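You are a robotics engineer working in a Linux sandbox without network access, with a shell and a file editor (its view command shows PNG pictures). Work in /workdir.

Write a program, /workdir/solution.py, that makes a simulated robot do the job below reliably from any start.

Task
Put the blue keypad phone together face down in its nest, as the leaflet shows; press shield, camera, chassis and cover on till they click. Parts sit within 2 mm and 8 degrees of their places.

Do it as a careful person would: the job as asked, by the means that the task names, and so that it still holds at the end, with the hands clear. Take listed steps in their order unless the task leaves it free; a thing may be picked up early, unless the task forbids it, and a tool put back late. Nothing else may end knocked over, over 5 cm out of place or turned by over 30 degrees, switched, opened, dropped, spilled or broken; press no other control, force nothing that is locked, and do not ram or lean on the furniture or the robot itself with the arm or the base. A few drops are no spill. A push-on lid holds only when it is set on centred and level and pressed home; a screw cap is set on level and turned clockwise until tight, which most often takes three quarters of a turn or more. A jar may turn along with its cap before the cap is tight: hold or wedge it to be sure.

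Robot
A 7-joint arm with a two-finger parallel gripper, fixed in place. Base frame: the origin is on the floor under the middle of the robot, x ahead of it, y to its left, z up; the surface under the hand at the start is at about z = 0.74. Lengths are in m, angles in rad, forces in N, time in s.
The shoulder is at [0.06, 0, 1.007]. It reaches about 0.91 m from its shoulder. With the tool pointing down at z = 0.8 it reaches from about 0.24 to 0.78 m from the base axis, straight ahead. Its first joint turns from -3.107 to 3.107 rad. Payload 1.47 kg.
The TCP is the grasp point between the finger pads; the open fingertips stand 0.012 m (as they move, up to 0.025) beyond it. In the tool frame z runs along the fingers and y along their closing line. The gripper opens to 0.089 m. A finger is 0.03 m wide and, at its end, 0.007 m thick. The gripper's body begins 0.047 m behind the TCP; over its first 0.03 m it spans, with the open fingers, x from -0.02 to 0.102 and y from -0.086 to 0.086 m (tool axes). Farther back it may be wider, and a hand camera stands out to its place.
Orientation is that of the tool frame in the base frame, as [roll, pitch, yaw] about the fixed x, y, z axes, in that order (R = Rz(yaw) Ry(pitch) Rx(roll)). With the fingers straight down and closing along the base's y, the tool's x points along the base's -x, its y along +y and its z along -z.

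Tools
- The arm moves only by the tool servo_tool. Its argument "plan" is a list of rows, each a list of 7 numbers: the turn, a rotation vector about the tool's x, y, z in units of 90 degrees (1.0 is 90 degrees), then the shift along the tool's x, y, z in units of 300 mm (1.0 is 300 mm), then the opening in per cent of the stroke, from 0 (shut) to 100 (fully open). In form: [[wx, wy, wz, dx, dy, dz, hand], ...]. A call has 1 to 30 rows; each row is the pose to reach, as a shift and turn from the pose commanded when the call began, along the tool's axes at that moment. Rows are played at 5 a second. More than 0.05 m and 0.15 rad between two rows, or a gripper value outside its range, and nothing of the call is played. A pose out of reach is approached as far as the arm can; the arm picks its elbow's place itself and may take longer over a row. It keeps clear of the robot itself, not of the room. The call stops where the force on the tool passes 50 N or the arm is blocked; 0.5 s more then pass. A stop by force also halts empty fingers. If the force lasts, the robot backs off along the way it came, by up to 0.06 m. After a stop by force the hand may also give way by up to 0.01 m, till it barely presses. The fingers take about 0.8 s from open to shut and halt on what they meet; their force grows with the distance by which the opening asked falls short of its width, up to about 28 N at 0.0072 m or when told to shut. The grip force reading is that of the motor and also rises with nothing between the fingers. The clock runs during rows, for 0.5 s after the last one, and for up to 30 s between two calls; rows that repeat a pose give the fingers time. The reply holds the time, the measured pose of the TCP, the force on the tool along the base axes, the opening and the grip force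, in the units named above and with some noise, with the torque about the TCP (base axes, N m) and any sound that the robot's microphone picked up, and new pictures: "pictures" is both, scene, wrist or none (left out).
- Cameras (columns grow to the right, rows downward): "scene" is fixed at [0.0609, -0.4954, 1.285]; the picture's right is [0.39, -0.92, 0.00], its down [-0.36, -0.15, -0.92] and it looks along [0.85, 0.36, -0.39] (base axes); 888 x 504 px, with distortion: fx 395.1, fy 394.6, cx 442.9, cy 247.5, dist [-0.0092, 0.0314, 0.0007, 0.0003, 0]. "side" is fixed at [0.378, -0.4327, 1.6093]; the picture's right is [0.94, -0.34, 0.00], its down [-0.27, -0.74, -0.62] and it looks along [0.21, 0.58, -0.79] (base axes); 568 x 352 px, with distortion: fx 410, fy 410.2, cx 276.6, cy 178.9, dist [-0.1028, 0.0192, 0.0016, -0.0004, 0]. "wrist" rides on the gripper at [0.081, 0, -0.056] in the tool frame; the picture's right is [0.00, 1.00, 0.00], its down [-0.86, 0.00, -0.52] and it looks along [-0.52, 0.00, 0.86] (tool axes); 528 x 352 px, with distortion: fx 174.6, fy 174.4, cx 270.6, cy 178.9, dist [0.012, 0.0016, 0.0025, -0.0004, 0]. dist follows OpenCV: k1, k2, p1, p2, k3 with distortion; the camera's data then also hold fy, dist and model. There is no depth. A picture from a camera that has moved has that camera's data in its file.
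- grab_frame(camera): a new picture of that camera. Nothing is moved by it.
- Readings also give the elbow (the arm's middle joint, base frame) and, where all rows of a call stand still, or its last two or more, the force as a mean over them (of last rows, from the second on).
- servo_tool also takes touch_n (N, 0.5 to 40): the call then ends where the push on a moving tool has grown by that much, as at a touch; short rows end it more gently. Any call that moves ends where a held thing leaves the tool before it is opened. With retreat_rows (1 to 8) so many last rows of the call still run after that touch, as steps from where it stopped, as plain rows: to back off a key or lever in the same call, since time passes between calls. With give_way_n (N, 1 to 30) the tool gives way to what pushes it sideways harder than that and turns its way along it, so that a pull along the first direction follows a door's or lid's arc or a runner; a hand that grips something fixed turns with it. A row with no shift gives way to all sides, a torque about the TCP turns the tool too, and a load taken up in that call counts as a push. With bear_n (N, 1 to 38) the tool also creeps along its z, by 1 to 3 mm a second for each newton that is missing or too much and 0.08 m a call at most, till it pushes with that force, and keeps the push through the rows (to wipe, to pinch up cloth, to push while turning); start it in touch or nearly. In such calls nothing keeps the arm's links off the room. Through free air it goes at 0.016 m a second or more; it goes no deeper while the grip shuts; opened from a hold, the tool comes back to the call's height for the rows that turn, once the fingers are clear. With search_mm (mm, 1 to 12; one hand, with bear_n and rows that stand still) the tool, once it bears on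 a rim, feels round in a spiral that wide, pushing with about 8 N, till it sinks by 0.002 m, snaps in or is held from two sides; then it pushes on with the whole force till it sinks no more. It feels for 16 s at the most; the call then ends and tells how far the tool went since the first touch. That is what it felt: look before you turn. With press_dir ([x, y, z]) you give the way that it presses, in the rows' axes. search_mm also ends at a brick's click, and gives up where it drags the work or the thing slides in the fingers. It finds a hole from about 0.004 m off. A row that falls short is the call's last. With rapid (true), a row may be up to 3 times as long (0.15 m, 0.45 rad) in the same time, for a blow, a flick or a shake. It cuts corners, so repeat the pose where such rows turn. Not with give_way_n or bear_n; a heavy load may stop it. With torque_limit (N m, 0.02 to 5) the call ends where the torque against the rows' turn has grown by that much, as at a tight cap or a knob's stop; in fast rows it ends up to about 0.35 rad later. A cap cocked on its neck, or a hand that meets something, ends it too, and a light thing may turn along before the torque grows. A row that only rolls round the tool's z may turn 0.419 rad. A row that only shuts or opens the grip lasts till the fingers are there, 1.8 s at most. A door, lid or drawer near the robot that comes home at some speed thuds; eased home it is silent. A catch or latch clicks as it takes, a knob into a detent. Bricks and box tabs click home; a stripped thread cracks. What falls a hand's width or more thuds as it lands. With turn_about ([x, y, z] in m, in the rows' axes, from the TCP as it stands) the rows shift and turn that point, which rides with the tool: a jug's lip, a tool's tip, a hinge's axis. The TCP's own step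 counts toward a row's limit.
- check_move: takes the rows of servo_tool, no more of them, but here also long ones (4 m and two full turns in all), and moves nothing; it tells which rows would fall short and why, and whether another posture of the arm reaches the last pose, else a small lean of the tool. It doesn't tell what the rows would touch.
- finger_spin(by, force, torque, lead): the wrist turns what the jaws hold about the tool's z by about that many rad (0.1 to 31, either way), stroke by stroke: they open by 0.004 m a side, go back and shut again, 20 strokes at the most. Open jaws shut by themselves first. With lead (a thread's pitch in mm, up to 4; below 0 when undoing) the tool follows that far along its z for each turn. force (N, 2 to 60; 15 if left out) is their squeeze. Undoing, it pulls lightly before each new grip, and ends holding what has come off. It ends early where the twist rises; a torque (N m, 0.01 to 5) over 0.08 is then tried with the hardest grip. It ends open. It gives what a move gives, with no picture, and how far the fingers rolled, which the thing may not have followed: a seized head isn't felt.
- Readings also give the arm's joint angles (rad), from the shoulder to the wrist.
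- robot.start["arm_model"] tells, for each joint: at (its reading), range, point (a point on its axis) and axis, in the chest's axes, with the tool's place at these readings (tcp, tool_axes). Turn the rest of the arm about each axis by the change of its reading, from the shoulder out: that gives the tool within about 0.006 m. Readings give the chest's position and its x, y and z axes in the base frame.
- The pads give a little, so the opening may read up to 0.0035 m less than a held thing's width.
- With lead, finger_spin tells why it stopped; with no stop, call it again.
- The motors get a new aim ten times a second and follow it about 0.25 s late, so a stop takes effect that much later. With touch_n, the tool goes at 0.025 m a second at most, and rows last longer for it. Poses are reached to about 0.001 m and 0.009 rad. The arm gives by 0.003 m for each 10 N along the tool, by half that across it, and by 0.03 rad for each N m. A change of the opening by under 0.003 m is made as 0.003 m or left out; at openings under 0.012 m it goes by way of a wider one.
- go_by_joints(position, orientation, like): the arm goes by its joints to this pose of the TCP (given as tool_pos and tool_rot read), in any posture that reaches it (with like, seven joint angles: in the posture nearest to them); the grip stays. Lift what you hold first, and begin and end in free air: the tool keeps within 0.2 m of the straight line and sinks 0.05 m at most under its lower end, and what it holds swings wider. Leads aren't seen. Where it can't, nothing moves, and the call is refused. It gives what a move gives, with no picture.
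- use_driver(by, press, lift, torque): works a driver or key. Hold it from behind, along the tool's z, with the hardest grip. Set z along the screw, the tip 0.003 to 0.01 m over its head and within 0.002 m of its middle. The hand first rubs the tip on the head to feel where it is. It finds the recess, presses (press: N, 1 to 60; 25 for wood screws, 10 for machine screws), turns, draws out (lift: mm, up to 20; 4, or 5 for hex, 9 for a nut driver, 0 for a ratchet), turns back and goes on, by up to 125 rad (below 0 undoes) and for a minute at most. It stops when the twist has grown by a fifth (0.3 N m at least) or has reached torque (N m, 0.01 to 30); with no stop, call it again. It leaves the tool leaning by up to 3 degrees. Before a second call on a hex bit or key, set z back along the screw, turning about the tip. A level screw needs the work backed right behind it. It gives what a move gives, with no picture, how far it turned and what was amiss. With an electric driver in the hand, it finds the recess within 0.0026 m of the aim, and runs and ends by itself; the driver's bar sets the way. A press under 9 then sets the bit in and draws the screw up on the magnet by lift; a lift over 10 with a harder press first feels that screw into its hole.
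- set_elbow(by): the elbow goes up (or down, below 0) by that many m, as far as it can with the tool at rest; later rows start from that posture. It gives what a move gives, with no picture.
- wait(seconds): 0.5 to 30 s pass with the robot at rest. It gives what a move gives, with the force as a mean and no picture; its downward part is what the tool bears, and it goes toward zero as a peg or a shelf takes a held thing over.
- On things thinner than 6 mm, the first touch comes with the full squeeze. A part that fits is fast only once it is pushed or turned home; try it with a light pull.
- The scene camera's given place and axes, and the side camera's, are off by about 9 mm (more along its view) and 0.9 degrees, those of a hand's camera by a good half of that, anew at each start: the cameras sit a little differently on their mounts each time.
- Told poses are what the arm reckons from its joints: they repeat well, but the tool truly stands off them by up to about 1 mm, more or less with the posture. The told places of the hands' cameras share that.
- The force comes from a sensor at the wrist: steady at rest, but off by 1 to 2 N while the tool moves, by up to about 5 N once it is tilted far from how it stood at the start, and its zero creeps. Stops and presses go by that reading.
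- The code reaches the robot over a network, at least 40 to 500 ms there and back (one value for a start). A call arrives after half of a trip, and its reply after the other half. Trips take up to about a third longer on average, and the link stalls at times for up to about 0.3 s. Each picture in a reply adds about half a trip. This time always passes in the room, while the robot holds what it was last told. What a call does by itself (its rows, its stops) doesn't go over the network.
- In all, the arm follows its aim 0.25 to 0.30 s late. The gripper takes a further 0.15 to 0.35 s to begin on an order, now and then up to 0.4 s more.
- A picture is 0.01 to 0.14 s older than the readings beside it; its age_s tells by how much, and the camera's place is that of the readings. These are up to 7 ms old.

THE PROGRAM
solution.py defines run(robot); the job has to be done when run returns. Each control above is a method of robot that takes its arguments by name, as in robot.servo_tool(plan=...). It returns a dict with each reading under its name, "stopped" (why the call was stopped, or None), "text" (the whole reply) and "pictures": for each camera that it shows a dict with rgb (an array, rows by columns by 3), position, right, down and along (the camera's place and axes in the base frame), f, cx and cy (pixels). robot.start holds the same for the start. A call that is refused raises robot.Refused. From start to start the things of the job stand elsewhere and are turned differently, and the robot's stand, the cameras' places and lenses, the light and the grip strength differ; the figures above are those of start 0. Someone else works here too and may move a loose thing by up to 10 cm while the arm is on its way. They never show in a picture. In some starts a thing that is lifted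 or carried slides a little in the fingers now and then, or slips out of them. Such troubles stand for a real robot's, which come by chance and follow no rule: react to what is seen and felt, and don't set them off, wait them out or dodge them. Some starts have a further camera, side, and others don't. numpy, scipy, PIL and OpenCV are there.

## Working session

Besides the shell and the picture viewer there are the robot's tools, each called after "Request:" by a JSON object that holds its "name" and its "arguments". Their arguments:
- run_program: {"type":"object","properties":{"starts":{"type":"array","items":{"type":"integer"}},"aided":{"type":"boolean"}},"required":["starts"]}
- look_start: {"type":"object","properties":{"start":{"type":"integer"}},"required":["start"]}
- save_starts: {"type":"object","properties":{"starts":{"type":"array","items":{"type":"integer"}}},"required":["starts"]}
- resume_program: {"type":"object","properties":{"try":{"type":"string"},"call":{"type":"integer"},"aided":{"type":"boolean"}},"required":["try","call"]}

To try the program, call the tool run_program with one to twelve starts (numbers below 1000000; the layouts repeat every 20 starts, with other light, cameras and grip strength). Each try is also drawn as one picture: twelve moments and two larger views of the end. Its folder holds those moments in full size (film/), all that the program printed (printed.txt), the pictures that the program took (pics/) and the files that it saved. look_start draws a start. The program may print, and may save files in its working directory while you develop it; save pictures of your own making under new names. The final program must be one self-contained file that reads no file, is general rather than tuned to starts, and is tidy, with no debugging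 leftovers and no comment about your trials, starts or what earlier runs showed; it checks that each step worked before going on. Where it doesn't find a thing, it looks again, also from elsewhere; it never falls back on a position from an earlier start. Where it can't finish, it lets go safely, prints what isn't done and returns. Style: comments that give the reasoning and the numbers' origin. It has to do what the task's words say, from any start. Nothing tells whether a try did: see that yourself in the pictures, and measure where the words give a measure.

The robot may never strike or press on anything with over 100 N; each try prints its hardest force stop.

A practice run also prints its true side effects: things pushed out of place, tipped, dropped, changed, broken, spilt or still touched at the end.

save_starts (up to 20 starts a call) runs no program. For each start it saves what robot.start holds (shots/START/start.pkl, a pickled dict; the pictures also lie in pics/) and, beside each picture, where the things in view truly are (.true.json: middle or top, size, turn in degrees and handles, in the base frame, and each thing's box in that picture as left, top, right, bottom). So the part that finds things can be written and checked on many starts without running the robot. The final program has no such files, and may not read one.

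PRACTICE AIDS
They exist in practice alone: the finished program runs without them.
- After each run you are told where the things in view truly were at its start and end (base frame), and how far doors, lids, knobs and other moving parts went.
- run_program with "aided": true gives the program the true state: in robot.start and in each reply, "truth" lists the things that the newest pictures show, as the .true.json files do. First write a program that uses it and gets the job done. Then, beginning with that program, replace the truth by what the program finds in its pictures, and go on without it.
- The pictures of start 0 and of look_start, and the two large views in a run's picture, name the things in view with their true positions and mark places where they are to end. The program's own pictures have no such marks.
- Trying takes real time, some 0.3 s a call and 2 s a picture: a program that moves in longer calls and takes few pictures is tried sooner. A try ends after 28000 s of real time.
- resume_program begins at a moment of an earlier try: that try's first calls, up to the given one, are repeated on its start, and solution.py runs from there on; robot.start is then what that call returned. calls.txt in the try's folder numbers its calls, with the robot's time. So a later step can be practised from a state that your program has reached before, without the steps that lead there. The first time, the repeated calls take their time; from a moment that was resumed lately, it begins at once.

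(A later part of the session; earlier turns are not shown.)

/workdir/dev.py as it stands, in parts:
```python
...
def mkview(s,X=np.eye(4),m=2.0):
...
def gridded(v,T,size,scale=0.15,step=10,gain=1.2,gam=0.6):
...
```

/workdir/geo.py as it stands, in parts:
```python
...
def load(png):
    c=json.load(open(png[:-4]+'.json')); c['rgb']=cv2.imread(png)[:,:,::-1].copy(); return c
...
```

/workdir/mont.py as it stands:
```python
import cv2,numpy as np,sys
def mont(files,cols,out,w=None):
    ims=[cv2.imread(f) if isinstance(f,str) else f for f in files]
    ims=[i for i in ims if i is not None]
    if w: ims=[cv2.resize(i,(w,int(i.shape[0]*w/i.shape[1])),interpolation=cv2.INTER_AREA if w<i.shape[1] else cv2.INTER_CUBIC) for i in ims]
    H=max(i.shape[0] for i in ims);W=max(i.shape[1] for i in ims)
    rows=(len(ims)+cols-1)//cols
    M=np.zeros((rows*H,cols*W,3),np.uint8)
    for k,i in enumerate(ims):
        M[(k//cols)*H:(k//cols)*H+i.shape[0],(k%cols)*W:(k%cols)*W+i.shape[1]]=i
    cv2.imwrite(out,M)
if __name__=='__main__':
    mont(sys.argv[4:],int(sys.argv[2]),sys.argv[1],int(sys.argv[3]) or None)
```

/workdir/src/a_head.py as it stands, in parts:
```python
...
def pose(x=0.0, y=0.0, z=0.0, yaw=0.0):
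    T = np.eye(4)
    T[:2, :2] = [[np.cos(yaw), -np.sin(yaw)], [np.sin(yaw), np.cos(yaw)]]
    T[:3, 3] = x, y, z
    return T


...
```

View /workdir/v/a.png

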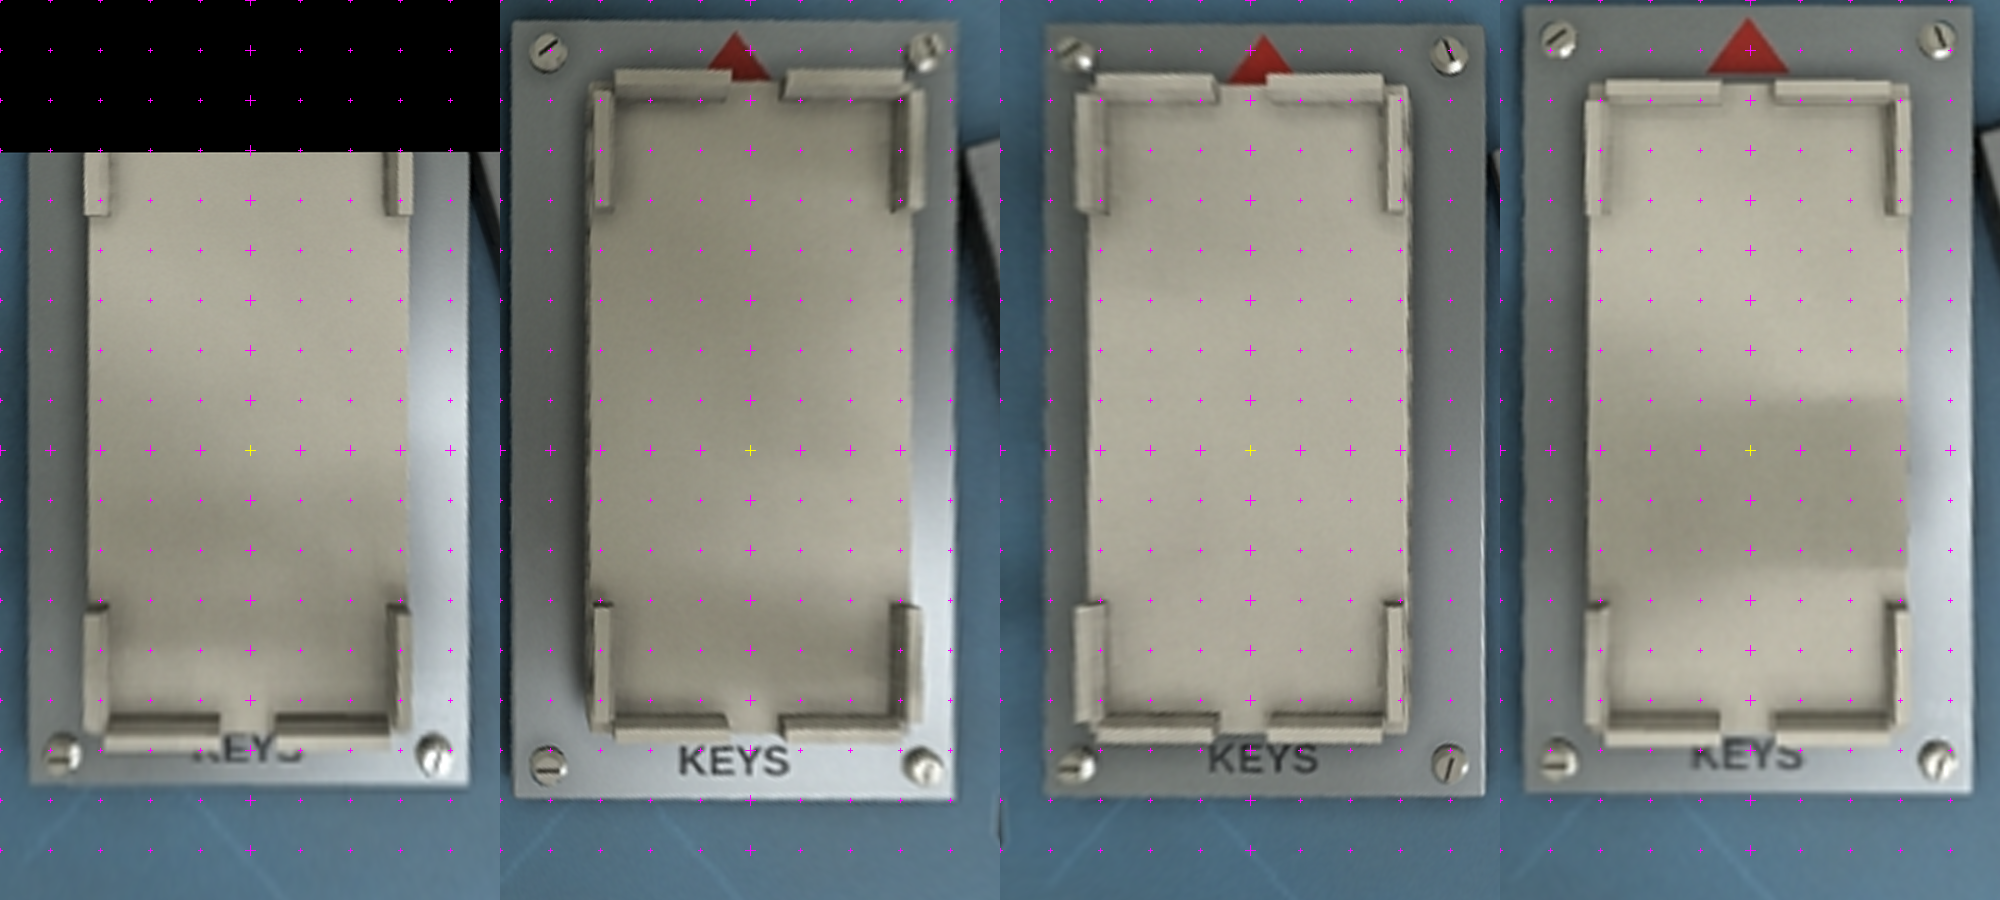

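View /workdir/v/b.png

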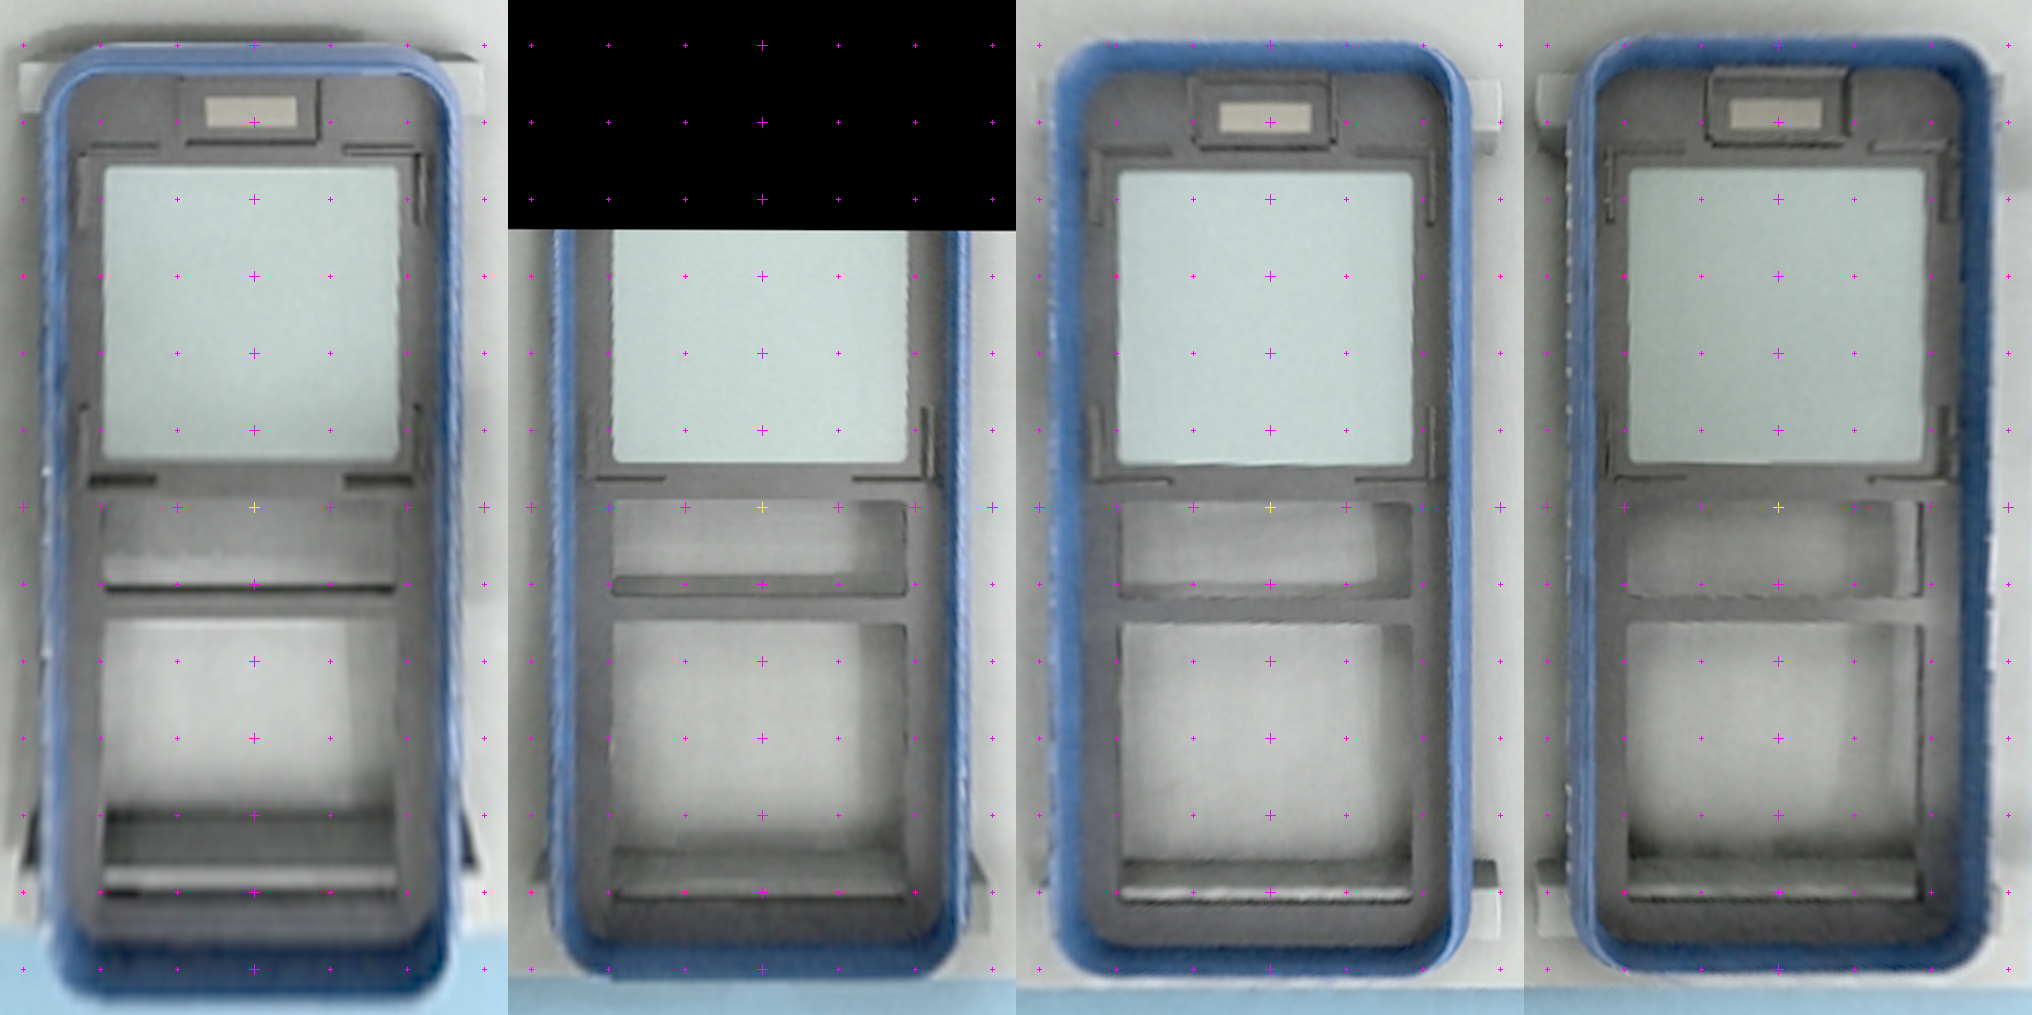

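```bash
cd /workdir && ls && for f in src/*.py; do echo "=== $f"; cat $f; done
```

```text
X14.npy
dev.py
geo.py
lib0.py
mont.py
pics
runs
shots
solution.py
src
start0
survey.py
survey2.py
t1.py
t2.py
v
=== src/a_head.py
from collections import namedtuple

import cv2
import numpy as np
from scipy.optimize import least_squares
from scipy.spatial.transform import Rotation


# ---------------------------------------------------------------------------------------------
# Poses: 4 x 4 matrices, lengths in mm
# ---------------------------------------------------------------------------------------------

def pose(x=0.0, y=0.0, z=0.0, yaw=0.0):
    T = np.eye(4)
    T[:2, :2] = [[np.cos(yaw), -np.sin(yaw)], [np.sin(yaw), np.cos(yaw)]]
    T[:3, 3] = x, y, z
    return T


def twist(v):
    """The pose of a shift v[:3] and a rotation vector v[3:]."""
    T = pose(*v[:3])
    T[:3, :3] = Rotation.from_rotvec(v[3:]).as_matrix()
    return T


def untwist(T):
    return np.r_[T[:3, 3], Rotation.from_matrix(T[:3, :3]).as_rotvec()]


def inv(T):
    return np.linalg.inv(T)


def apply(T, points):
    return np.asarray(points, float) @ T[:3, :3].T + T[:3, 3]


def yaw_of(T):
    return np.arctan2(T[1, 0], T[0, 0])


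def wrap(angle, period=2 * np.pi):
    return (angle + period / 2) % period - period / 2


def unit(angle):
    return np.array([np.cos(angle), np.sin(angle)])

=== src/b_shapes.py

# ---------------------------------------------------------------------------------------------
# Drawings of the things: upright prisms and flat prints
# ---------------------------------------------------------------------------------------------

Solid = namedtuple('Solid', 'outlines z0 z1 top side')


def rect(w, h, x=0.0, y=0.0, r=0.0):
    """Counter-clockwise outline of a rectangle about (x, y) with corner radius r."""
    arc = np.linspace(0, np.pi / 2, 6) if r else [0.0]
    corners = [(1, 1), (-1, 1), (-1, -1), (1, -1)]
    return np.array([np.array([x + i * (w / 2 - r), y + j * (h / 2 - r)])
                     + r * unit(a + k * np.pi / 2) for k, (i, j) in enumerate(corners) for a in arc])


def disc(d, x=0.0, y=0.0):
    return rect(d, d, x, y, d / 2)


def arrow(w, h, x, y):
    """A triangle that points along +y from its base at y."""
    return np.array([[x - w / 2, y], [x + w / 2, y], [x, y + h]])


def prism(outline, z0, z1, top, side=None, holes=()):
    side = side or tuple(int(0.7 * c) for c in top)
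    return Solid([outline] + [hole[::-1] for hole in holes], z0, z1, top, side)


def flat(outline, z, colour):
    return Solid([outline], z, z, colour, colour)

=== src/d_vision.py

# ---------------------------------------------------------------------------------------------
# Seeing: draw a thing into a picture, and move it till drawing and picture agree
# ---------------------------------------------------------------------------------------------

FINE = 4            # drawings are made this much finer than the picture, then averaged down
LENS_BLUR = 0.7     # px; how soft an edge is in the hand camera's pictures
SLIDE = (0, 1, 5)   # freedoms of a thing that lies flat: x, y and the turn about z
FREE = (0, 1, 2, 3, 4, 5)

Fit = namedtuple('Fit', 'pose score seen info')


class View:
    """A picture, freed of lens distortion, with the camera's pose and the pixels it can trust."""

    def __init__(self, picture):
        self.K = np.array([[picture['f'], 0, picture['cx']],
                           [0, picture.get('fy', picture['f']), picture['cy']], [0, 0, 1.0]])
        h, w = picture['rgb'].shape[:2]
        u, v = cv2.initUndistortRectifyMap(self.K, np.array(picture.get('dist', [0.0] * 5), float),
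                                           None, self.K, (w, h), cv2.CV_32FC1)
        self.rgb = cv2.remap(picture['rgb'].astype(np.float32), u, v, cv2.INTER_CUBIC,
                             borderMode=cv2.BORDER_REPLICATE)
        self.clear = ((u > 1) & (u < w - 2) & (v > 1) & (v < h - 2)).astype(np.uint8)
        axes = np.array([picture['right'], picture['down'], picture['along']], float).T
        self.told = pose(*(1000 * np.array(picture['position'], float)))
        self.told[:3, :3] = Rotation.from_matrix(axes).as_matrix()
        self.camera = self.told

    def project(self, T, points):
        """Pixels of points given in the frame T; what is behind the lens lands far outside."""
        q = apply(inv(self.camera) @ T, points)
        return (q[:, :2] / np.maximum(q[:, 2:], 5.0)) * self.K.diagonal()[:2] + self.K[:2, 2]

    def hide(self, T, corners):
        """Distrust the pixels that a convex body covers."""
        hull = cv2.convexHull(np.round(self.project(T, corners) * 16).astype(np.int32))
        cv2.fillConvexPoly(self.clear, hull, 0, shift=4)

    def plan(self, T, size, scale):
        """The picture as a map of the plane z = 0 of T, `scale` mm a pixel, and its valid part."""
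        w, h = (int(round(s / scale)) for s in size)
        to_plane = np.array([[scale, 0, -scale * (w - 1) / 2], [0, -scale, scale * (h - 1) / 2],
                             [0, 0, 0], [0, 0, 1]])
        H = self.K @ (inv(self.camera) @ T)[:3] @ to_plane
        flags = cv2.INTER_LINEAR | cv2.WARP_INVERSE_MAP
        ahead = H[2, 0] * np.arange(w) + H[2, 1] * np.arange(h)[:, None] + H[2, 2] > 0
        valid = cv2.warpPerspective(self.clear * 255, H, (w, h), flags=flags) > 250
        return cv2.warpPerspective(self.rgb, H, (w, h), flags=flags), valid & ahead


def draw(view, things, box):
    """Paints things [(solids, pose)] from the bottom up into the pixel box (u0, v0, u1, v1).

    Gives a fine image of face numbers, and for each number (thing's index, colour, height).
    Going up slab by slab hides what is hidden, as the camera is above all of them.
    """
    u0, v0, u1, v1 = box
    image = np.zeros(((v1 - v0) * FINE, (u1 - u0) * FINE), np.uint8)
    faces = {None: 0}
    eyes = [apply(inv(T), view.camera[:3, 3])[:2] for _, T in things]

    def pixels(T, outline, z):
        uv = view.project(T, np.c_[outline, np.full(len(outline), z)])
        return np.round(((uv - (u0, v0) + 0.5) * FINE - 0.5) * 16).astype(np.int32)

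    def number(*face):
        return faces.setdefault(face, len(faces))

    solids = [(i, T, s) for i, (group, T) in enumerate(things) for s in group]
    levels = sorted({round(T[2, 3] + z, 1) for _, T, s in solids for z in (s.z0, s.z1)})
    for below, level in zip([-np.inf] + levels, levels):
        tops = []
        for i, T, s in solids:
            foot, head = round(T[2, 3] + s.z0, 1), round(T[2, 3] + s.z1, 1)
            if foot <= below and level <= head:
                za, zb = s.z0 + below - foot, s.z1 + level - head
                for o in s.outlines:
                    edge, sight = np.roll(o, -1, 0) - o, eyes[i] - o
                    facing = edge[:, 1] * sight[:, 0] > edge[:, 0] * sight[:, 1]
                    a, b = pixels(T, o, za), pixels(T, o, zb)
                    n = number(i, s.side, (s.z0 + s.z1) / 2)
                    for quad in np.stack([a, np.roll(a, -1, 0), np.roll(b, -1, 0), b], 1)[facing]:
                        cv2.fillConvexPoly(image, quad, n, shift=4)
            if head == level:
                tops.append(([pixels(T, o, s.z1) for o in s.outlines], number(i, s.top, s.z1)))
        for outlines, n in tops:
            cv2.fillPoly(image, outlines, n, shift=4)
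    return image, list(faces)[1:]


def blur(image, sigma):
    return cv2.GaussianBlur(image, (0, 0), sigma).reshape(image.shape)


def fit(view, solids, T, ground, others=(), free=SLIDE, coarse=2.5):
    """Refines the pose T of a thing that stands before the colour `ground` and among `others`.

    Light and colour cast are unknown, so each face's colour is fitted too, and only edges are
    compared (a band-pass), which leaves out soft shadows. `coarse` (px) is the first pass's blur
    and about half of the error that can be made good. The score is the correlation of the edges,
    with the drawing's own colours; `seen` is the share of the thing that is in plain view.
    """
    corners = np.vstack([np.c_[s.outlines[0], np.full(len(s.outlines[0]), z)]
                         for s in solids for z in (s.z0, s.z1)])
    h, w = view.clear.shape
    free, failed = list(free), Fit(T, 0.0, 0.0, np.zeros((6, 6)))
    sigmas = [s for s in (6.0, 4.0, 2.5, 1.5) if s <= coarse for _ in range(2)] + [0.7] * 4
    for sigma in sigmas:
        uv = view.project(T, corners)
        margin = int(3 * sigma + 5)
        u0, v0 = np.clip(uv.min(0) - margin, 0, (w, h)).astype(int)
        u1, v1 = np.clip(uv.max(0) + margin, 0, (w, h)).astype(int)
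        if min(u1 - u0, v1 - v0) < 2 * margin:
            return failed
        fine, faces = draw(view, [(solids, T), *others], (u0, v0, u1, v1))

        def share(numbers):
            table = np.zeros(256, np.uint8)
            table[numbers] = 255
            small = cv2.resize(cv2.LUT(fine, table), (u1 - u0, v1 - v0), interpolation=cv2.INTER_AREA)
            return small.astype(np.float32) / 255

        paints = {ground: [0]}
        for n, (_, colour, _) in enumerate(faces, 1):
            paints.setdefault(colour, []).append(n)
        own = share([n for n, face in enumerate(faces, 1) if face[0] == 0]) > 0
        clear = cv2.erode(view.clear[v0:v1, u0:u1], np.ones((3, 3))).astype(np.float32)
        reach = 2 * int(1.5 * sigma + 2) + 1
        near = (cv2.dilate(own.astype(np.uint8), np.ones((reach, reach))) > 0) & (clear > 0)
        if near.sum() < 60:
            return failed
        weights = [blur(clear, s)[..., None] + 1e-4 for s in (sigma, 2 * sigma + 1.5)]

        def edges(image):
            image = image * clear[..., None]
            return blur(image, sigma) / weights[0] - blur(image, 2 * sigma + 1.5) / weights[1]

        picture = view.rgb[v0:v1, u0:u1]
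        shares = blur(np.dstack([share(numbers) for numbers in paints.values()]), LENS_BLUR)
        drawn = np.array(list(paints), np.float32)
        drawn *= picture[near].mean(0) / (shares[near] @ drawn).mean(0)
        basis = edges(shares)
        A, b = basis[near], edges(picture)[near]
        ridge = 0.1 / sigma
        colours = drawn + np.linalg.solve(A.T @ A + ridge * np.eye(len(drawn)), A.T @ (b - A @ drawn))
        model = basis @ colours.astype(np.float32)
        error = b - model[near]

        # How each pixel's point on the thing moves in the picture with each of the six freedoms.
        heights = np.full(256, -99, np.float32)
        heights[1:len(faces) + 1] = [z if i == 0 else -99 for i, _, z in faces]
        height = heights[fine[FINE // 2::FINE, FINE // 2::FINE]]
        height = np.maximum(cv2.dilate(height, np.ones((3, 3))), corners[:, 2].min())[near]
        v, u = np.nonzero(near)
        rays = np.c_[u + u0, v + v0, np.ones(len(u))] @ inv(view.K).T
        eye = inv(T) @ view.camera
        depth = (height - eye[2, 3]) / (rays @ eye[2, :3])
        points = apply(eye, rays * depth[:, None])
        du, dv = (np.gradient(model, axis=k)[near] * view.K[1 - k, 1 - k] for k in (1, 0))
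        slope = np.stack([du, dv, -du * rays[:, :1] - dv * rays[:, 1:2]], -1) @ eye[:3, :3].T
        slope /= -depth[:, None, None]
        J = np.concatenate([slope, np.cross(points[:, None], slope)], -1).reshape(-1, 6)
        size = np.linalg.norm(error, axis=1)
        trust = np.repeat(1 / (1 + (size / (4 * np.median(size) + 1e-3)) ** 2), 3)
        info = J.T @ (J * trust[:, None])
        H = info[np.ix_(free, free)]
        step = np.zeros(6)
        step[free] = np.linalg.solve(H + 1e-6 * np.diag(H.diagonal() + 1),
                                     (J.T @ (trust * error.ravel()))[free])
        T = T @ twist(step)
    expected = A @ drawn
    score = (expected * b).sum() / np.sqrt((expected ** 2).sum() * (b ** 2).sum() + 1e-9)
    whole = cv2.contourArea(cv2.convexHull(uv.astype(np.float32)))
    hull = cv2.fillConvexPoly(np.zeros_like(clear), cv2.convexHull((uv - (u0, v0)).astype(np.int32)), 1)
    return Fit(T, float(score), min(1.0, float((hull * clear).sum() / whole)), info / np.mean(size ** 2))
```

```bash
cd /workdir && cat dev.py && echo ======= && cat t1.py && echo ====== && cat lib0.py && echo ===== && cat solution.py | tail -80
```

```text
import pickle,glob,sys,time
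for f in sorted(glob.glob('/workdir/src/[a-d]_*.py')): exec(open(f).read())
from mont import mont
np.set_printoptions(linewidth=200,suppress=True,precision=2)
def tipz(w): return -28.3+np.sqrt(53.5**2-(w/2-9.6)**2)
MR=np.array([[0,1,0],[-0.8559,0,-0.5172],[-0.5172,0,0.8559]]).T
MR=Rotation.from_matrix(MR).as_matrix()
def box3(x,y,z): return np.array([(a,b,c) for a in x for b in y for c in z],float)
def mkview(s,X=np.eye(4),m=2.0):
    v=View(s['pic']); v.camera=v.told@X
    v.tool=pose(*(1000*s['p'])); v.tool[:3,:3]=v.told[:3,:3]@MR.T
    w=s['opening']*1000;t=tipz(w)
    for k in (1,-1):
        v.hide(v.tool,box3((-15-m,15+m),(k*(w/2-m),k*(w/2+7+m)),(t-45,t+m)))
        v.hide(v.tool,box3((-8-m,8+m),(k*(w/2+6),k*(w/2+14+m)),(t-45,t-9+m)))
        v.hide(v.tool,np.vstack([box3((-18-m,18+m),(k*(w/2+4-m),k*(w/2+20+m)),(t-45,t-38+m)),box3((-18,18),(k*6,k*88),(-60,-50))]))
    v.hide(v.tool,box3((-22,22+m),(-50,50),(-70,-45+m)))
    return v
def overlay(v,things,box=None,z=4,gain=None):
    h,w=v.clear.shape; box=box or (0,0,w,h); u0,v0,u1,v1=box
    fine,faces=draw(v,things,box)
    im=cv2.resize(v.rgb[v0:v1,u0:u1],None,fx=FINE,fy=FINE,interpolation=cv2.INTER_CUBIC)
    im=np.clip(255*np.clip(im/255*(gain or 1.2),0,1)**0.7,0,255).astype(np.uint8)[:,:,::-1].copy()
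    e=(fine!=np.roll(fine,1,0))|(fine!=np.roll(fine,1,1)); im[e]=im[e]//2+np.array((127,0,127),np.uint8)
    c=cv2.resize(v.clear[v0:v1,u0:u1],None,fx=FINE,fy=FINE,interpolation=cv2.INTER_NEAREST); im[(c!=np.roll(c,1,0))|(c!=np.roll(c,1,1))]=(0,255,255)
    return im if z==FINE else cv2.resize(im,None,fx=z/FINE,fy=z/FINE,interpolation=cv2.INTER_AREA)
def roi(v,solids,T,m=12):
    c=np.vstack([np.c_[s.outlines[0],np.full(len(s.outlines[0]),s.z1)] for s in solids]);uv=v.project(T,c);h,w=v.clear.shape
    return (*np.clip(uv.min(0)-m,0,(w,h)).astype(int),*np.clip(uv.max(0)+m,0,(w,h)).astype(int))
def handeye(views,fits,T0,X0=np.eye(4),verbose=True):
    obs=[inv(v.camera)@f.pose for v,f in zip(views,fits)]
    Ls=[np.linalg.cholesky(inv(inv(f.info)*10+np.diag([.05,.05,.05,3e-4,3e-4,3e-4])**2)).T for f in fits]
    def res(p,raw=False):
        X=twist(p[:6]);T=pose(*p[6:10])
        d=[untwist(inv(v.told@X@o)@T) for v,o in zip(views,obs)]
        return np.array(d) if raw else np.concatenate([L@e for L,e in zip(Ls,d)])
    r=least_squares(res,np.r_[untwist(X0),T0[:3,3],yaw_of(T0)],x_scale=[1,1,1,.01,.01,.01,1,1,1,.01])
    if verbose: print('X',r.x[:3],np.degrees(r.x[3:6]),'T',r.x[6:9],np.degrees(r.x[9]));print(res(r.x,True)*[1,1,1,57.3,57.3,57.3])
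    return twist(r.x[:6]),pose(*r.x[6:10])

def gridded(v,T,size,scale=0.15,step=10,gain=1.2,gam=0.6):
    w,h=(int(round(s/scale)) for s in size)
    tp=np.array([[scale,0,-scale*(w-1)/2],[0,-scale,scale*(h-1)/2],[0,0,0],[0,0,1]])
    H=v.K@(inv(v.camera)@T)[:3]@tp
    im=cv2.warpPerspective(v.rgb,H,(w,h),flags=cv2.INTER_CUBIC|cv2.WARP_INVERSE_MAP)
    im=np.clip(255*np.clip(im/255*gain,0,1)**gam,0,255).astype(np.uint8)[:,:,::-1].copy()
    if step:
      for x in np.arange(-200,200,step):
        for y in np.arange(-200,200,step):
            u,vv=int(round((w-1)/2+x/scale)),int(round((h-1)/2-y/scale))
            if 0<=u<w and 0<=vv<h: cv2.drawMarker(im,(u,vv),(255,0,255) if x or y else (0,255,255),cv2.MARKER_CROSS,5 if x and y else 11)
    return im
=======
from dev import *
L=pickle.load(open('runs/007_start14/shots.pkl','rb'))
MAT=(125,125,125)
pad=[prism(rect(42,39,r=2),2.8,4,(215,212,200))]+[flat(disc(3.2,x,y),4,(50,50,50)) for x in(-12.5,0,12.5) for y in (-14.55,-4.85,4.85,14.55)]+[flat(arrow(4,4,-6.2,14.5),4,(190,50,40))]
S=[s for s in L if s['tag']=='white number pad']
T0=pose(686,-174,753,np.radians(-74)); X=np.eye(4)
for it in range(2):
    V=[mkview(s,X,m=2 if it else 6) for s in S]; t=time.time()
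    F=[fit(v,pad,T0,MAT,coarse=6 if it==0 else 1.5) for v in V]
    F=[fit(v,pad,f.pose,MAT,free=FREE,coarse=1.5) for v,f in zip(V,F)]
    print(time.time()-t,[(round(f.score,2),round(f.seen,2)) for f in F])
    ok=[i for i,f in enumerate(F) if f.score>0.7]
    X,T0=handeye([V[i] for i in ok],[F[i] for i in ok],T0,X)
np.save('X14.npy',X)
mont([overlay(v,[(pad,f.pose)],roi(v,pad,f.pose)) for v,f in list(zip(V,F))[:4]],4,'v/a.png')
mont([overlay(mkview(s,X,m=0),[(pad,T0)],(100,130,440,352),z=3,gain=2) for s in L[-4:]],2,'v/b.png')
======
import numpy as np, cv2, pickle, json, time
from scipy.spatial.transform import Rotation as Rot

def rotm(rpy): return Rot.from_euler('xyz', rpy).as_matrix()
def hand(az, lean=0.0, roll=0.0):
    return (Rot.from_euler('z', az) * Rot.from_euler('y', -lean) * Rot.from_euler('x', roll)).as_matrix() @ np.diag([1., -1, -1])
class Arm:
    def __init__(s, robot):
        s.r = robot; s.take(robot.start); s.hand = 100.; s.shots = []
    def take(s, o):
        s.o = o; s.p = np.array(o['tool_pos'], float); s.R = rotm(o['tool_rot']); return o
    def rows(s, p, R, hand, step=0.04, astep=0.13):
        d = s.R.T @ (np.array(p) - s.p); w = Rot.from_matrix(s.R.T @ R).as_rotvec()
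        n = int(max(1, np.ceil(np.linalg.norm(d) / step), np.ceil(np.linalg.norm(w) / astep)))
        return [list(w * k / n / (np.pi / 2)) + list(d * k / n / 0.3) + [hand] for k in range(1, n + 1)]
    def go(s, p, R=None, hand=None, pictures=None, step=0.04, hold=1, **kw):
        R = s.R if R is None else R
        if hand is not None: s.hand = hand
        while True:
            rows = s.rows(p, R, s.hand, step)
            if len(rows) + hold <= 30: break
            s.take(s.r.servo_tool(plan=rows[:25]))
        rows += [rows[-1]] * hold
        if pictures: kw['pictures'] = pictures
        return s.take(s.r.servo_tool(plan=[[float(x) for x in r] for r in rows], **kw))
    def shot(s, tag, cam='wrist'):
        o = s.r.grab_frame(camera=cam)
        s.shots.append(dict(tag=tag, pic=o['pictures'][cam], p=s.p, R=s.R, truth=o.get('truth'), opening=s.o['opening'], q=s.o['joint angles']))
        return o
    def dump(s):
        pickle.dump(s.shots, open('shots.pkl', 'wb'))
=====
import numpy as np, cv2, pickle, json, time
from scipy.spatial.transform import Rotation as Rot

def rotm(rpy): return Rot.from_euler('xyz', rpy).as_matrix()
def hand(az, lean=0.0, roll=0.0):
    return (Rot.from_euler('z', az) * Rot.from_euler('y', -lean) * Rot.from_euler('x', roll)).as_matrix() @ np.diag([1., -1, -1])
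class Arm:
    def __init__(s, robot):
        s.r = robot; s.take(robot.start); s.hand = 100.; s.shots = []
    def take(s, o):
        s.o = o; s.p = np.array(o['tool_pos'], float); s.R = rotm(o['tool_rot']); return o
    def rows(s, p, R, hand, step=0.04, astep=0.13):
        d = s.R.T @ (np.array(p) - s.p); w = Rot.from_matrix(s.R.T @ R).as_rotvec()
        n = int(max(1, np.ceil(np.linalg.norm(d) / step), np.ceil(np.linalg.norm(w) / astep)))
        return [list(w * k / n / (np.pi / 2)) + list(d * k / n / 0.3) + [hand] for k in range(1, n + 1)]
    def go(s, p, R=None, hand=None, pictures=None, step=0.04, hold=1, **kw):
        R = s.R if R is None else R
        if hand is not None: s.hand = hand
        while True:
            rows = s.rows(p, R, s.hand, step)
            if len(rows) + hold <= 30: break
            s.take(s.r.servo_tool(plan=rows[:25]))
        rows += [rows[-1]] * hold
        if pictures: kw['pictures'] = pictures
        return s.take(s.r.servo_tool(plan=[[float(x) for x in r] for r in rows], **kw))
    def shot(s, tag, cam='wrist'):
        o = s.r.grab_frame(camera=cam)
        s.shots.append(dict(tag=tag, pic=o['pictures'][cam], p=s.p, R=s.R, truth=o.get('truth'), opening=s.o['opening'], q=s.o['joint angles']))
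        return o
    def dump(s):
        pickle.dump(s.shots, open('shots.pkl', 'wb'))

def run(robot):
    a = Arm(robot)
    T={t['name']:t for t in robot.start['truth']}
    def view(tag,tgt,yaw,pit=0,roll=0,h=0.035,back=0.04):
        R=hand(yaw,pit,roll); tgt=np.array(tgt,float)
        p=tgt+[0,0,h+0.045*abs(roll)]-back*np.array([np.cos(yaw),np.sin(yaw),0])
        o=a.go(p,R,hold=2); a.shot(tag)
        print(tag,o['joint angles'],o['stopped'] or '', np.round(p-a.p,3) if np.linalg.norm(p-a.p)>0.003 else '')
    o=a.take(robot.go_by_joints(position=[0.5,0,0.97],orientation=[np.pi,0,0],like=[0,0,0,1.9,0,1.3,0])); print(o['text'])
    nest=[0.631,-0.004,0.755]
    view('over',nest,0,0,h=0.2,back=0.06)
    for yaw,pit,roll,h,back in [(0,0,0,.035,.05),(0,0,0,.07,.02),(0.7,0,0,.04,.04),(1.5,0,0,.04,.04),(-0.7,0,0,.04,.04),(-1.5,0,0,.04,.04),(0,0.35,0,.04,0.02),(0,0,0.3,.04,.04),(0,0,-0.3,.04,.04)]:
        view('nest',nest,yaw,pit,roll,h,back)
    for n in ['blue front shell','rear chassis','long green board','blue battery cover','small grey battery']:
        y0=np.radians(T['rear chassis']['yaw']+90)
        for yaw,back in [(0,0.01),(0,0.07),(-1.5,0.06),(1.5,0.05)]:
            if n in('long green board','blue battery cover') and yaw>0: continue
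            view(n,T[n]['centre'],y0+yaw,h=0.025,back=back+(0.02 if n in ('blue battery cover','small grey battery') and back<0.02 else 0))
    a.go((0.55,0,0.85),hand(0,0))
    y0=np.radians(T['white number pad']['yaw']+90)
    for yaw in (0,-1.5):
      L=['small screen module','white number pad','steel board shield','coin motor','white torch module','square camera','black earpiece','green menu pad','ringer speaker','yellow sim card']
      for n in L[::-1] if yaw else L:
        view(n,T[n]['centre'],y0+yaw,h=0.022,back=0.025 if yaw else 0.07)
    n='white number pad'
    for yaw,pit,roll,h,back in [(-0.7,0,0,.04,.04),(0,0,0,.08,.04),(0,0,0,.03,.02),(0.7,0,0,.04,.04),(1.5,0,0,.04,.03),(0,0.35,0,.04,0.02),(0,-0.15,0,.05,0.07),(0,0,0.3,.04,.04),(0,0,-0.3,.04,.04)]:
        view(n,T[n]['centre'],y0+yaw,pit,roll,h,back)
    a.go(a.p+[0,0,0.03],hand(0))
    for h in (100,60,30,0):
        a.go((0.45,0,0.85),hand(0),hand=h,hold=5); a.shot('fingers')
    a.dump()
```

```bash
cd /workdir && cat t2.py; cat mont.py; cat > t3.py <<'EOF'
from dev import *
L=pickle.load(open('runs/007_start14/shots.pkl','rb')); X=np.load('X14.npy')
tag,x,y,z,yaw,w,h,sc=sys.argv[1],*map(float,sys.argv[2:9])
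S=[mkview(s,X) for s in L if s['tag']==tag]
T=pose(x,y,z,np.radians(yaw))
ims=[gridded(v,T,(w,h),sc) for v in S]
cv2.imwrite('v/a.png',np.hstack(ims))
EOF
python t3.py 'long green board' 551 324 756 -100 62 128 0.125
```

```text
from dev import *
L=pickle.load(open('runs/007_start14/shots.pkl','rb'));X=np.load('X14.npy')
G=lambda n:[mkview(s,X) for s in L if s['tag']==n]
V=G('nest');T=pose(631,-4,754,-np.pi/2)
mont([gridded(V[i],T,(100,180),0.2,gain=1,gam=1) for i in (0,3,5,6)],4,'v/a.png')
V=G('blue front shell');T=pose(520.3,150.3,755.5,np.radians(-100))
A=[gridded(V[i],T,(66,132),0.13,gain=1.6) for i in (0,1,2,3)]
mont(A,4,'v/b.png')
import cv2,numpy as np,sys
def mont(files,cols,out,w=None):
    ims=[cv2.imread(f) if isinstance(f,str) else f for f in files]
    ims=[i for i in ims if i is not None]
    if w: ims=[cv2.resize(i,(w,int(i.shape[0]*w/i.shape[1])),interpolation=cv2.INTER_AREA if w<i.shape[1] else cv2.INTER_CUBIC) for i in ims]
    H=max(i.shape[0] for i in ims);W=max(i.shape[1] for i in ims)
    rows=(len(ims)+cols-1)//cols
    M=np.zeros((rows*H,cols*W,3),np.uint8)
    for k,i in enumerate(ims):
        M[(k//cols)*H:(k//cols)*H+i.shape[0],(k%cols)*W:(k%cols)*W+i.shape[1]]=i
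    cv2.imwrite(out,M)
if __name__=='__main__':
    mont(sys.argv[4:],int(sys.argv[2]),sys.argv[1],int(sys.argv[3]) or None)
```

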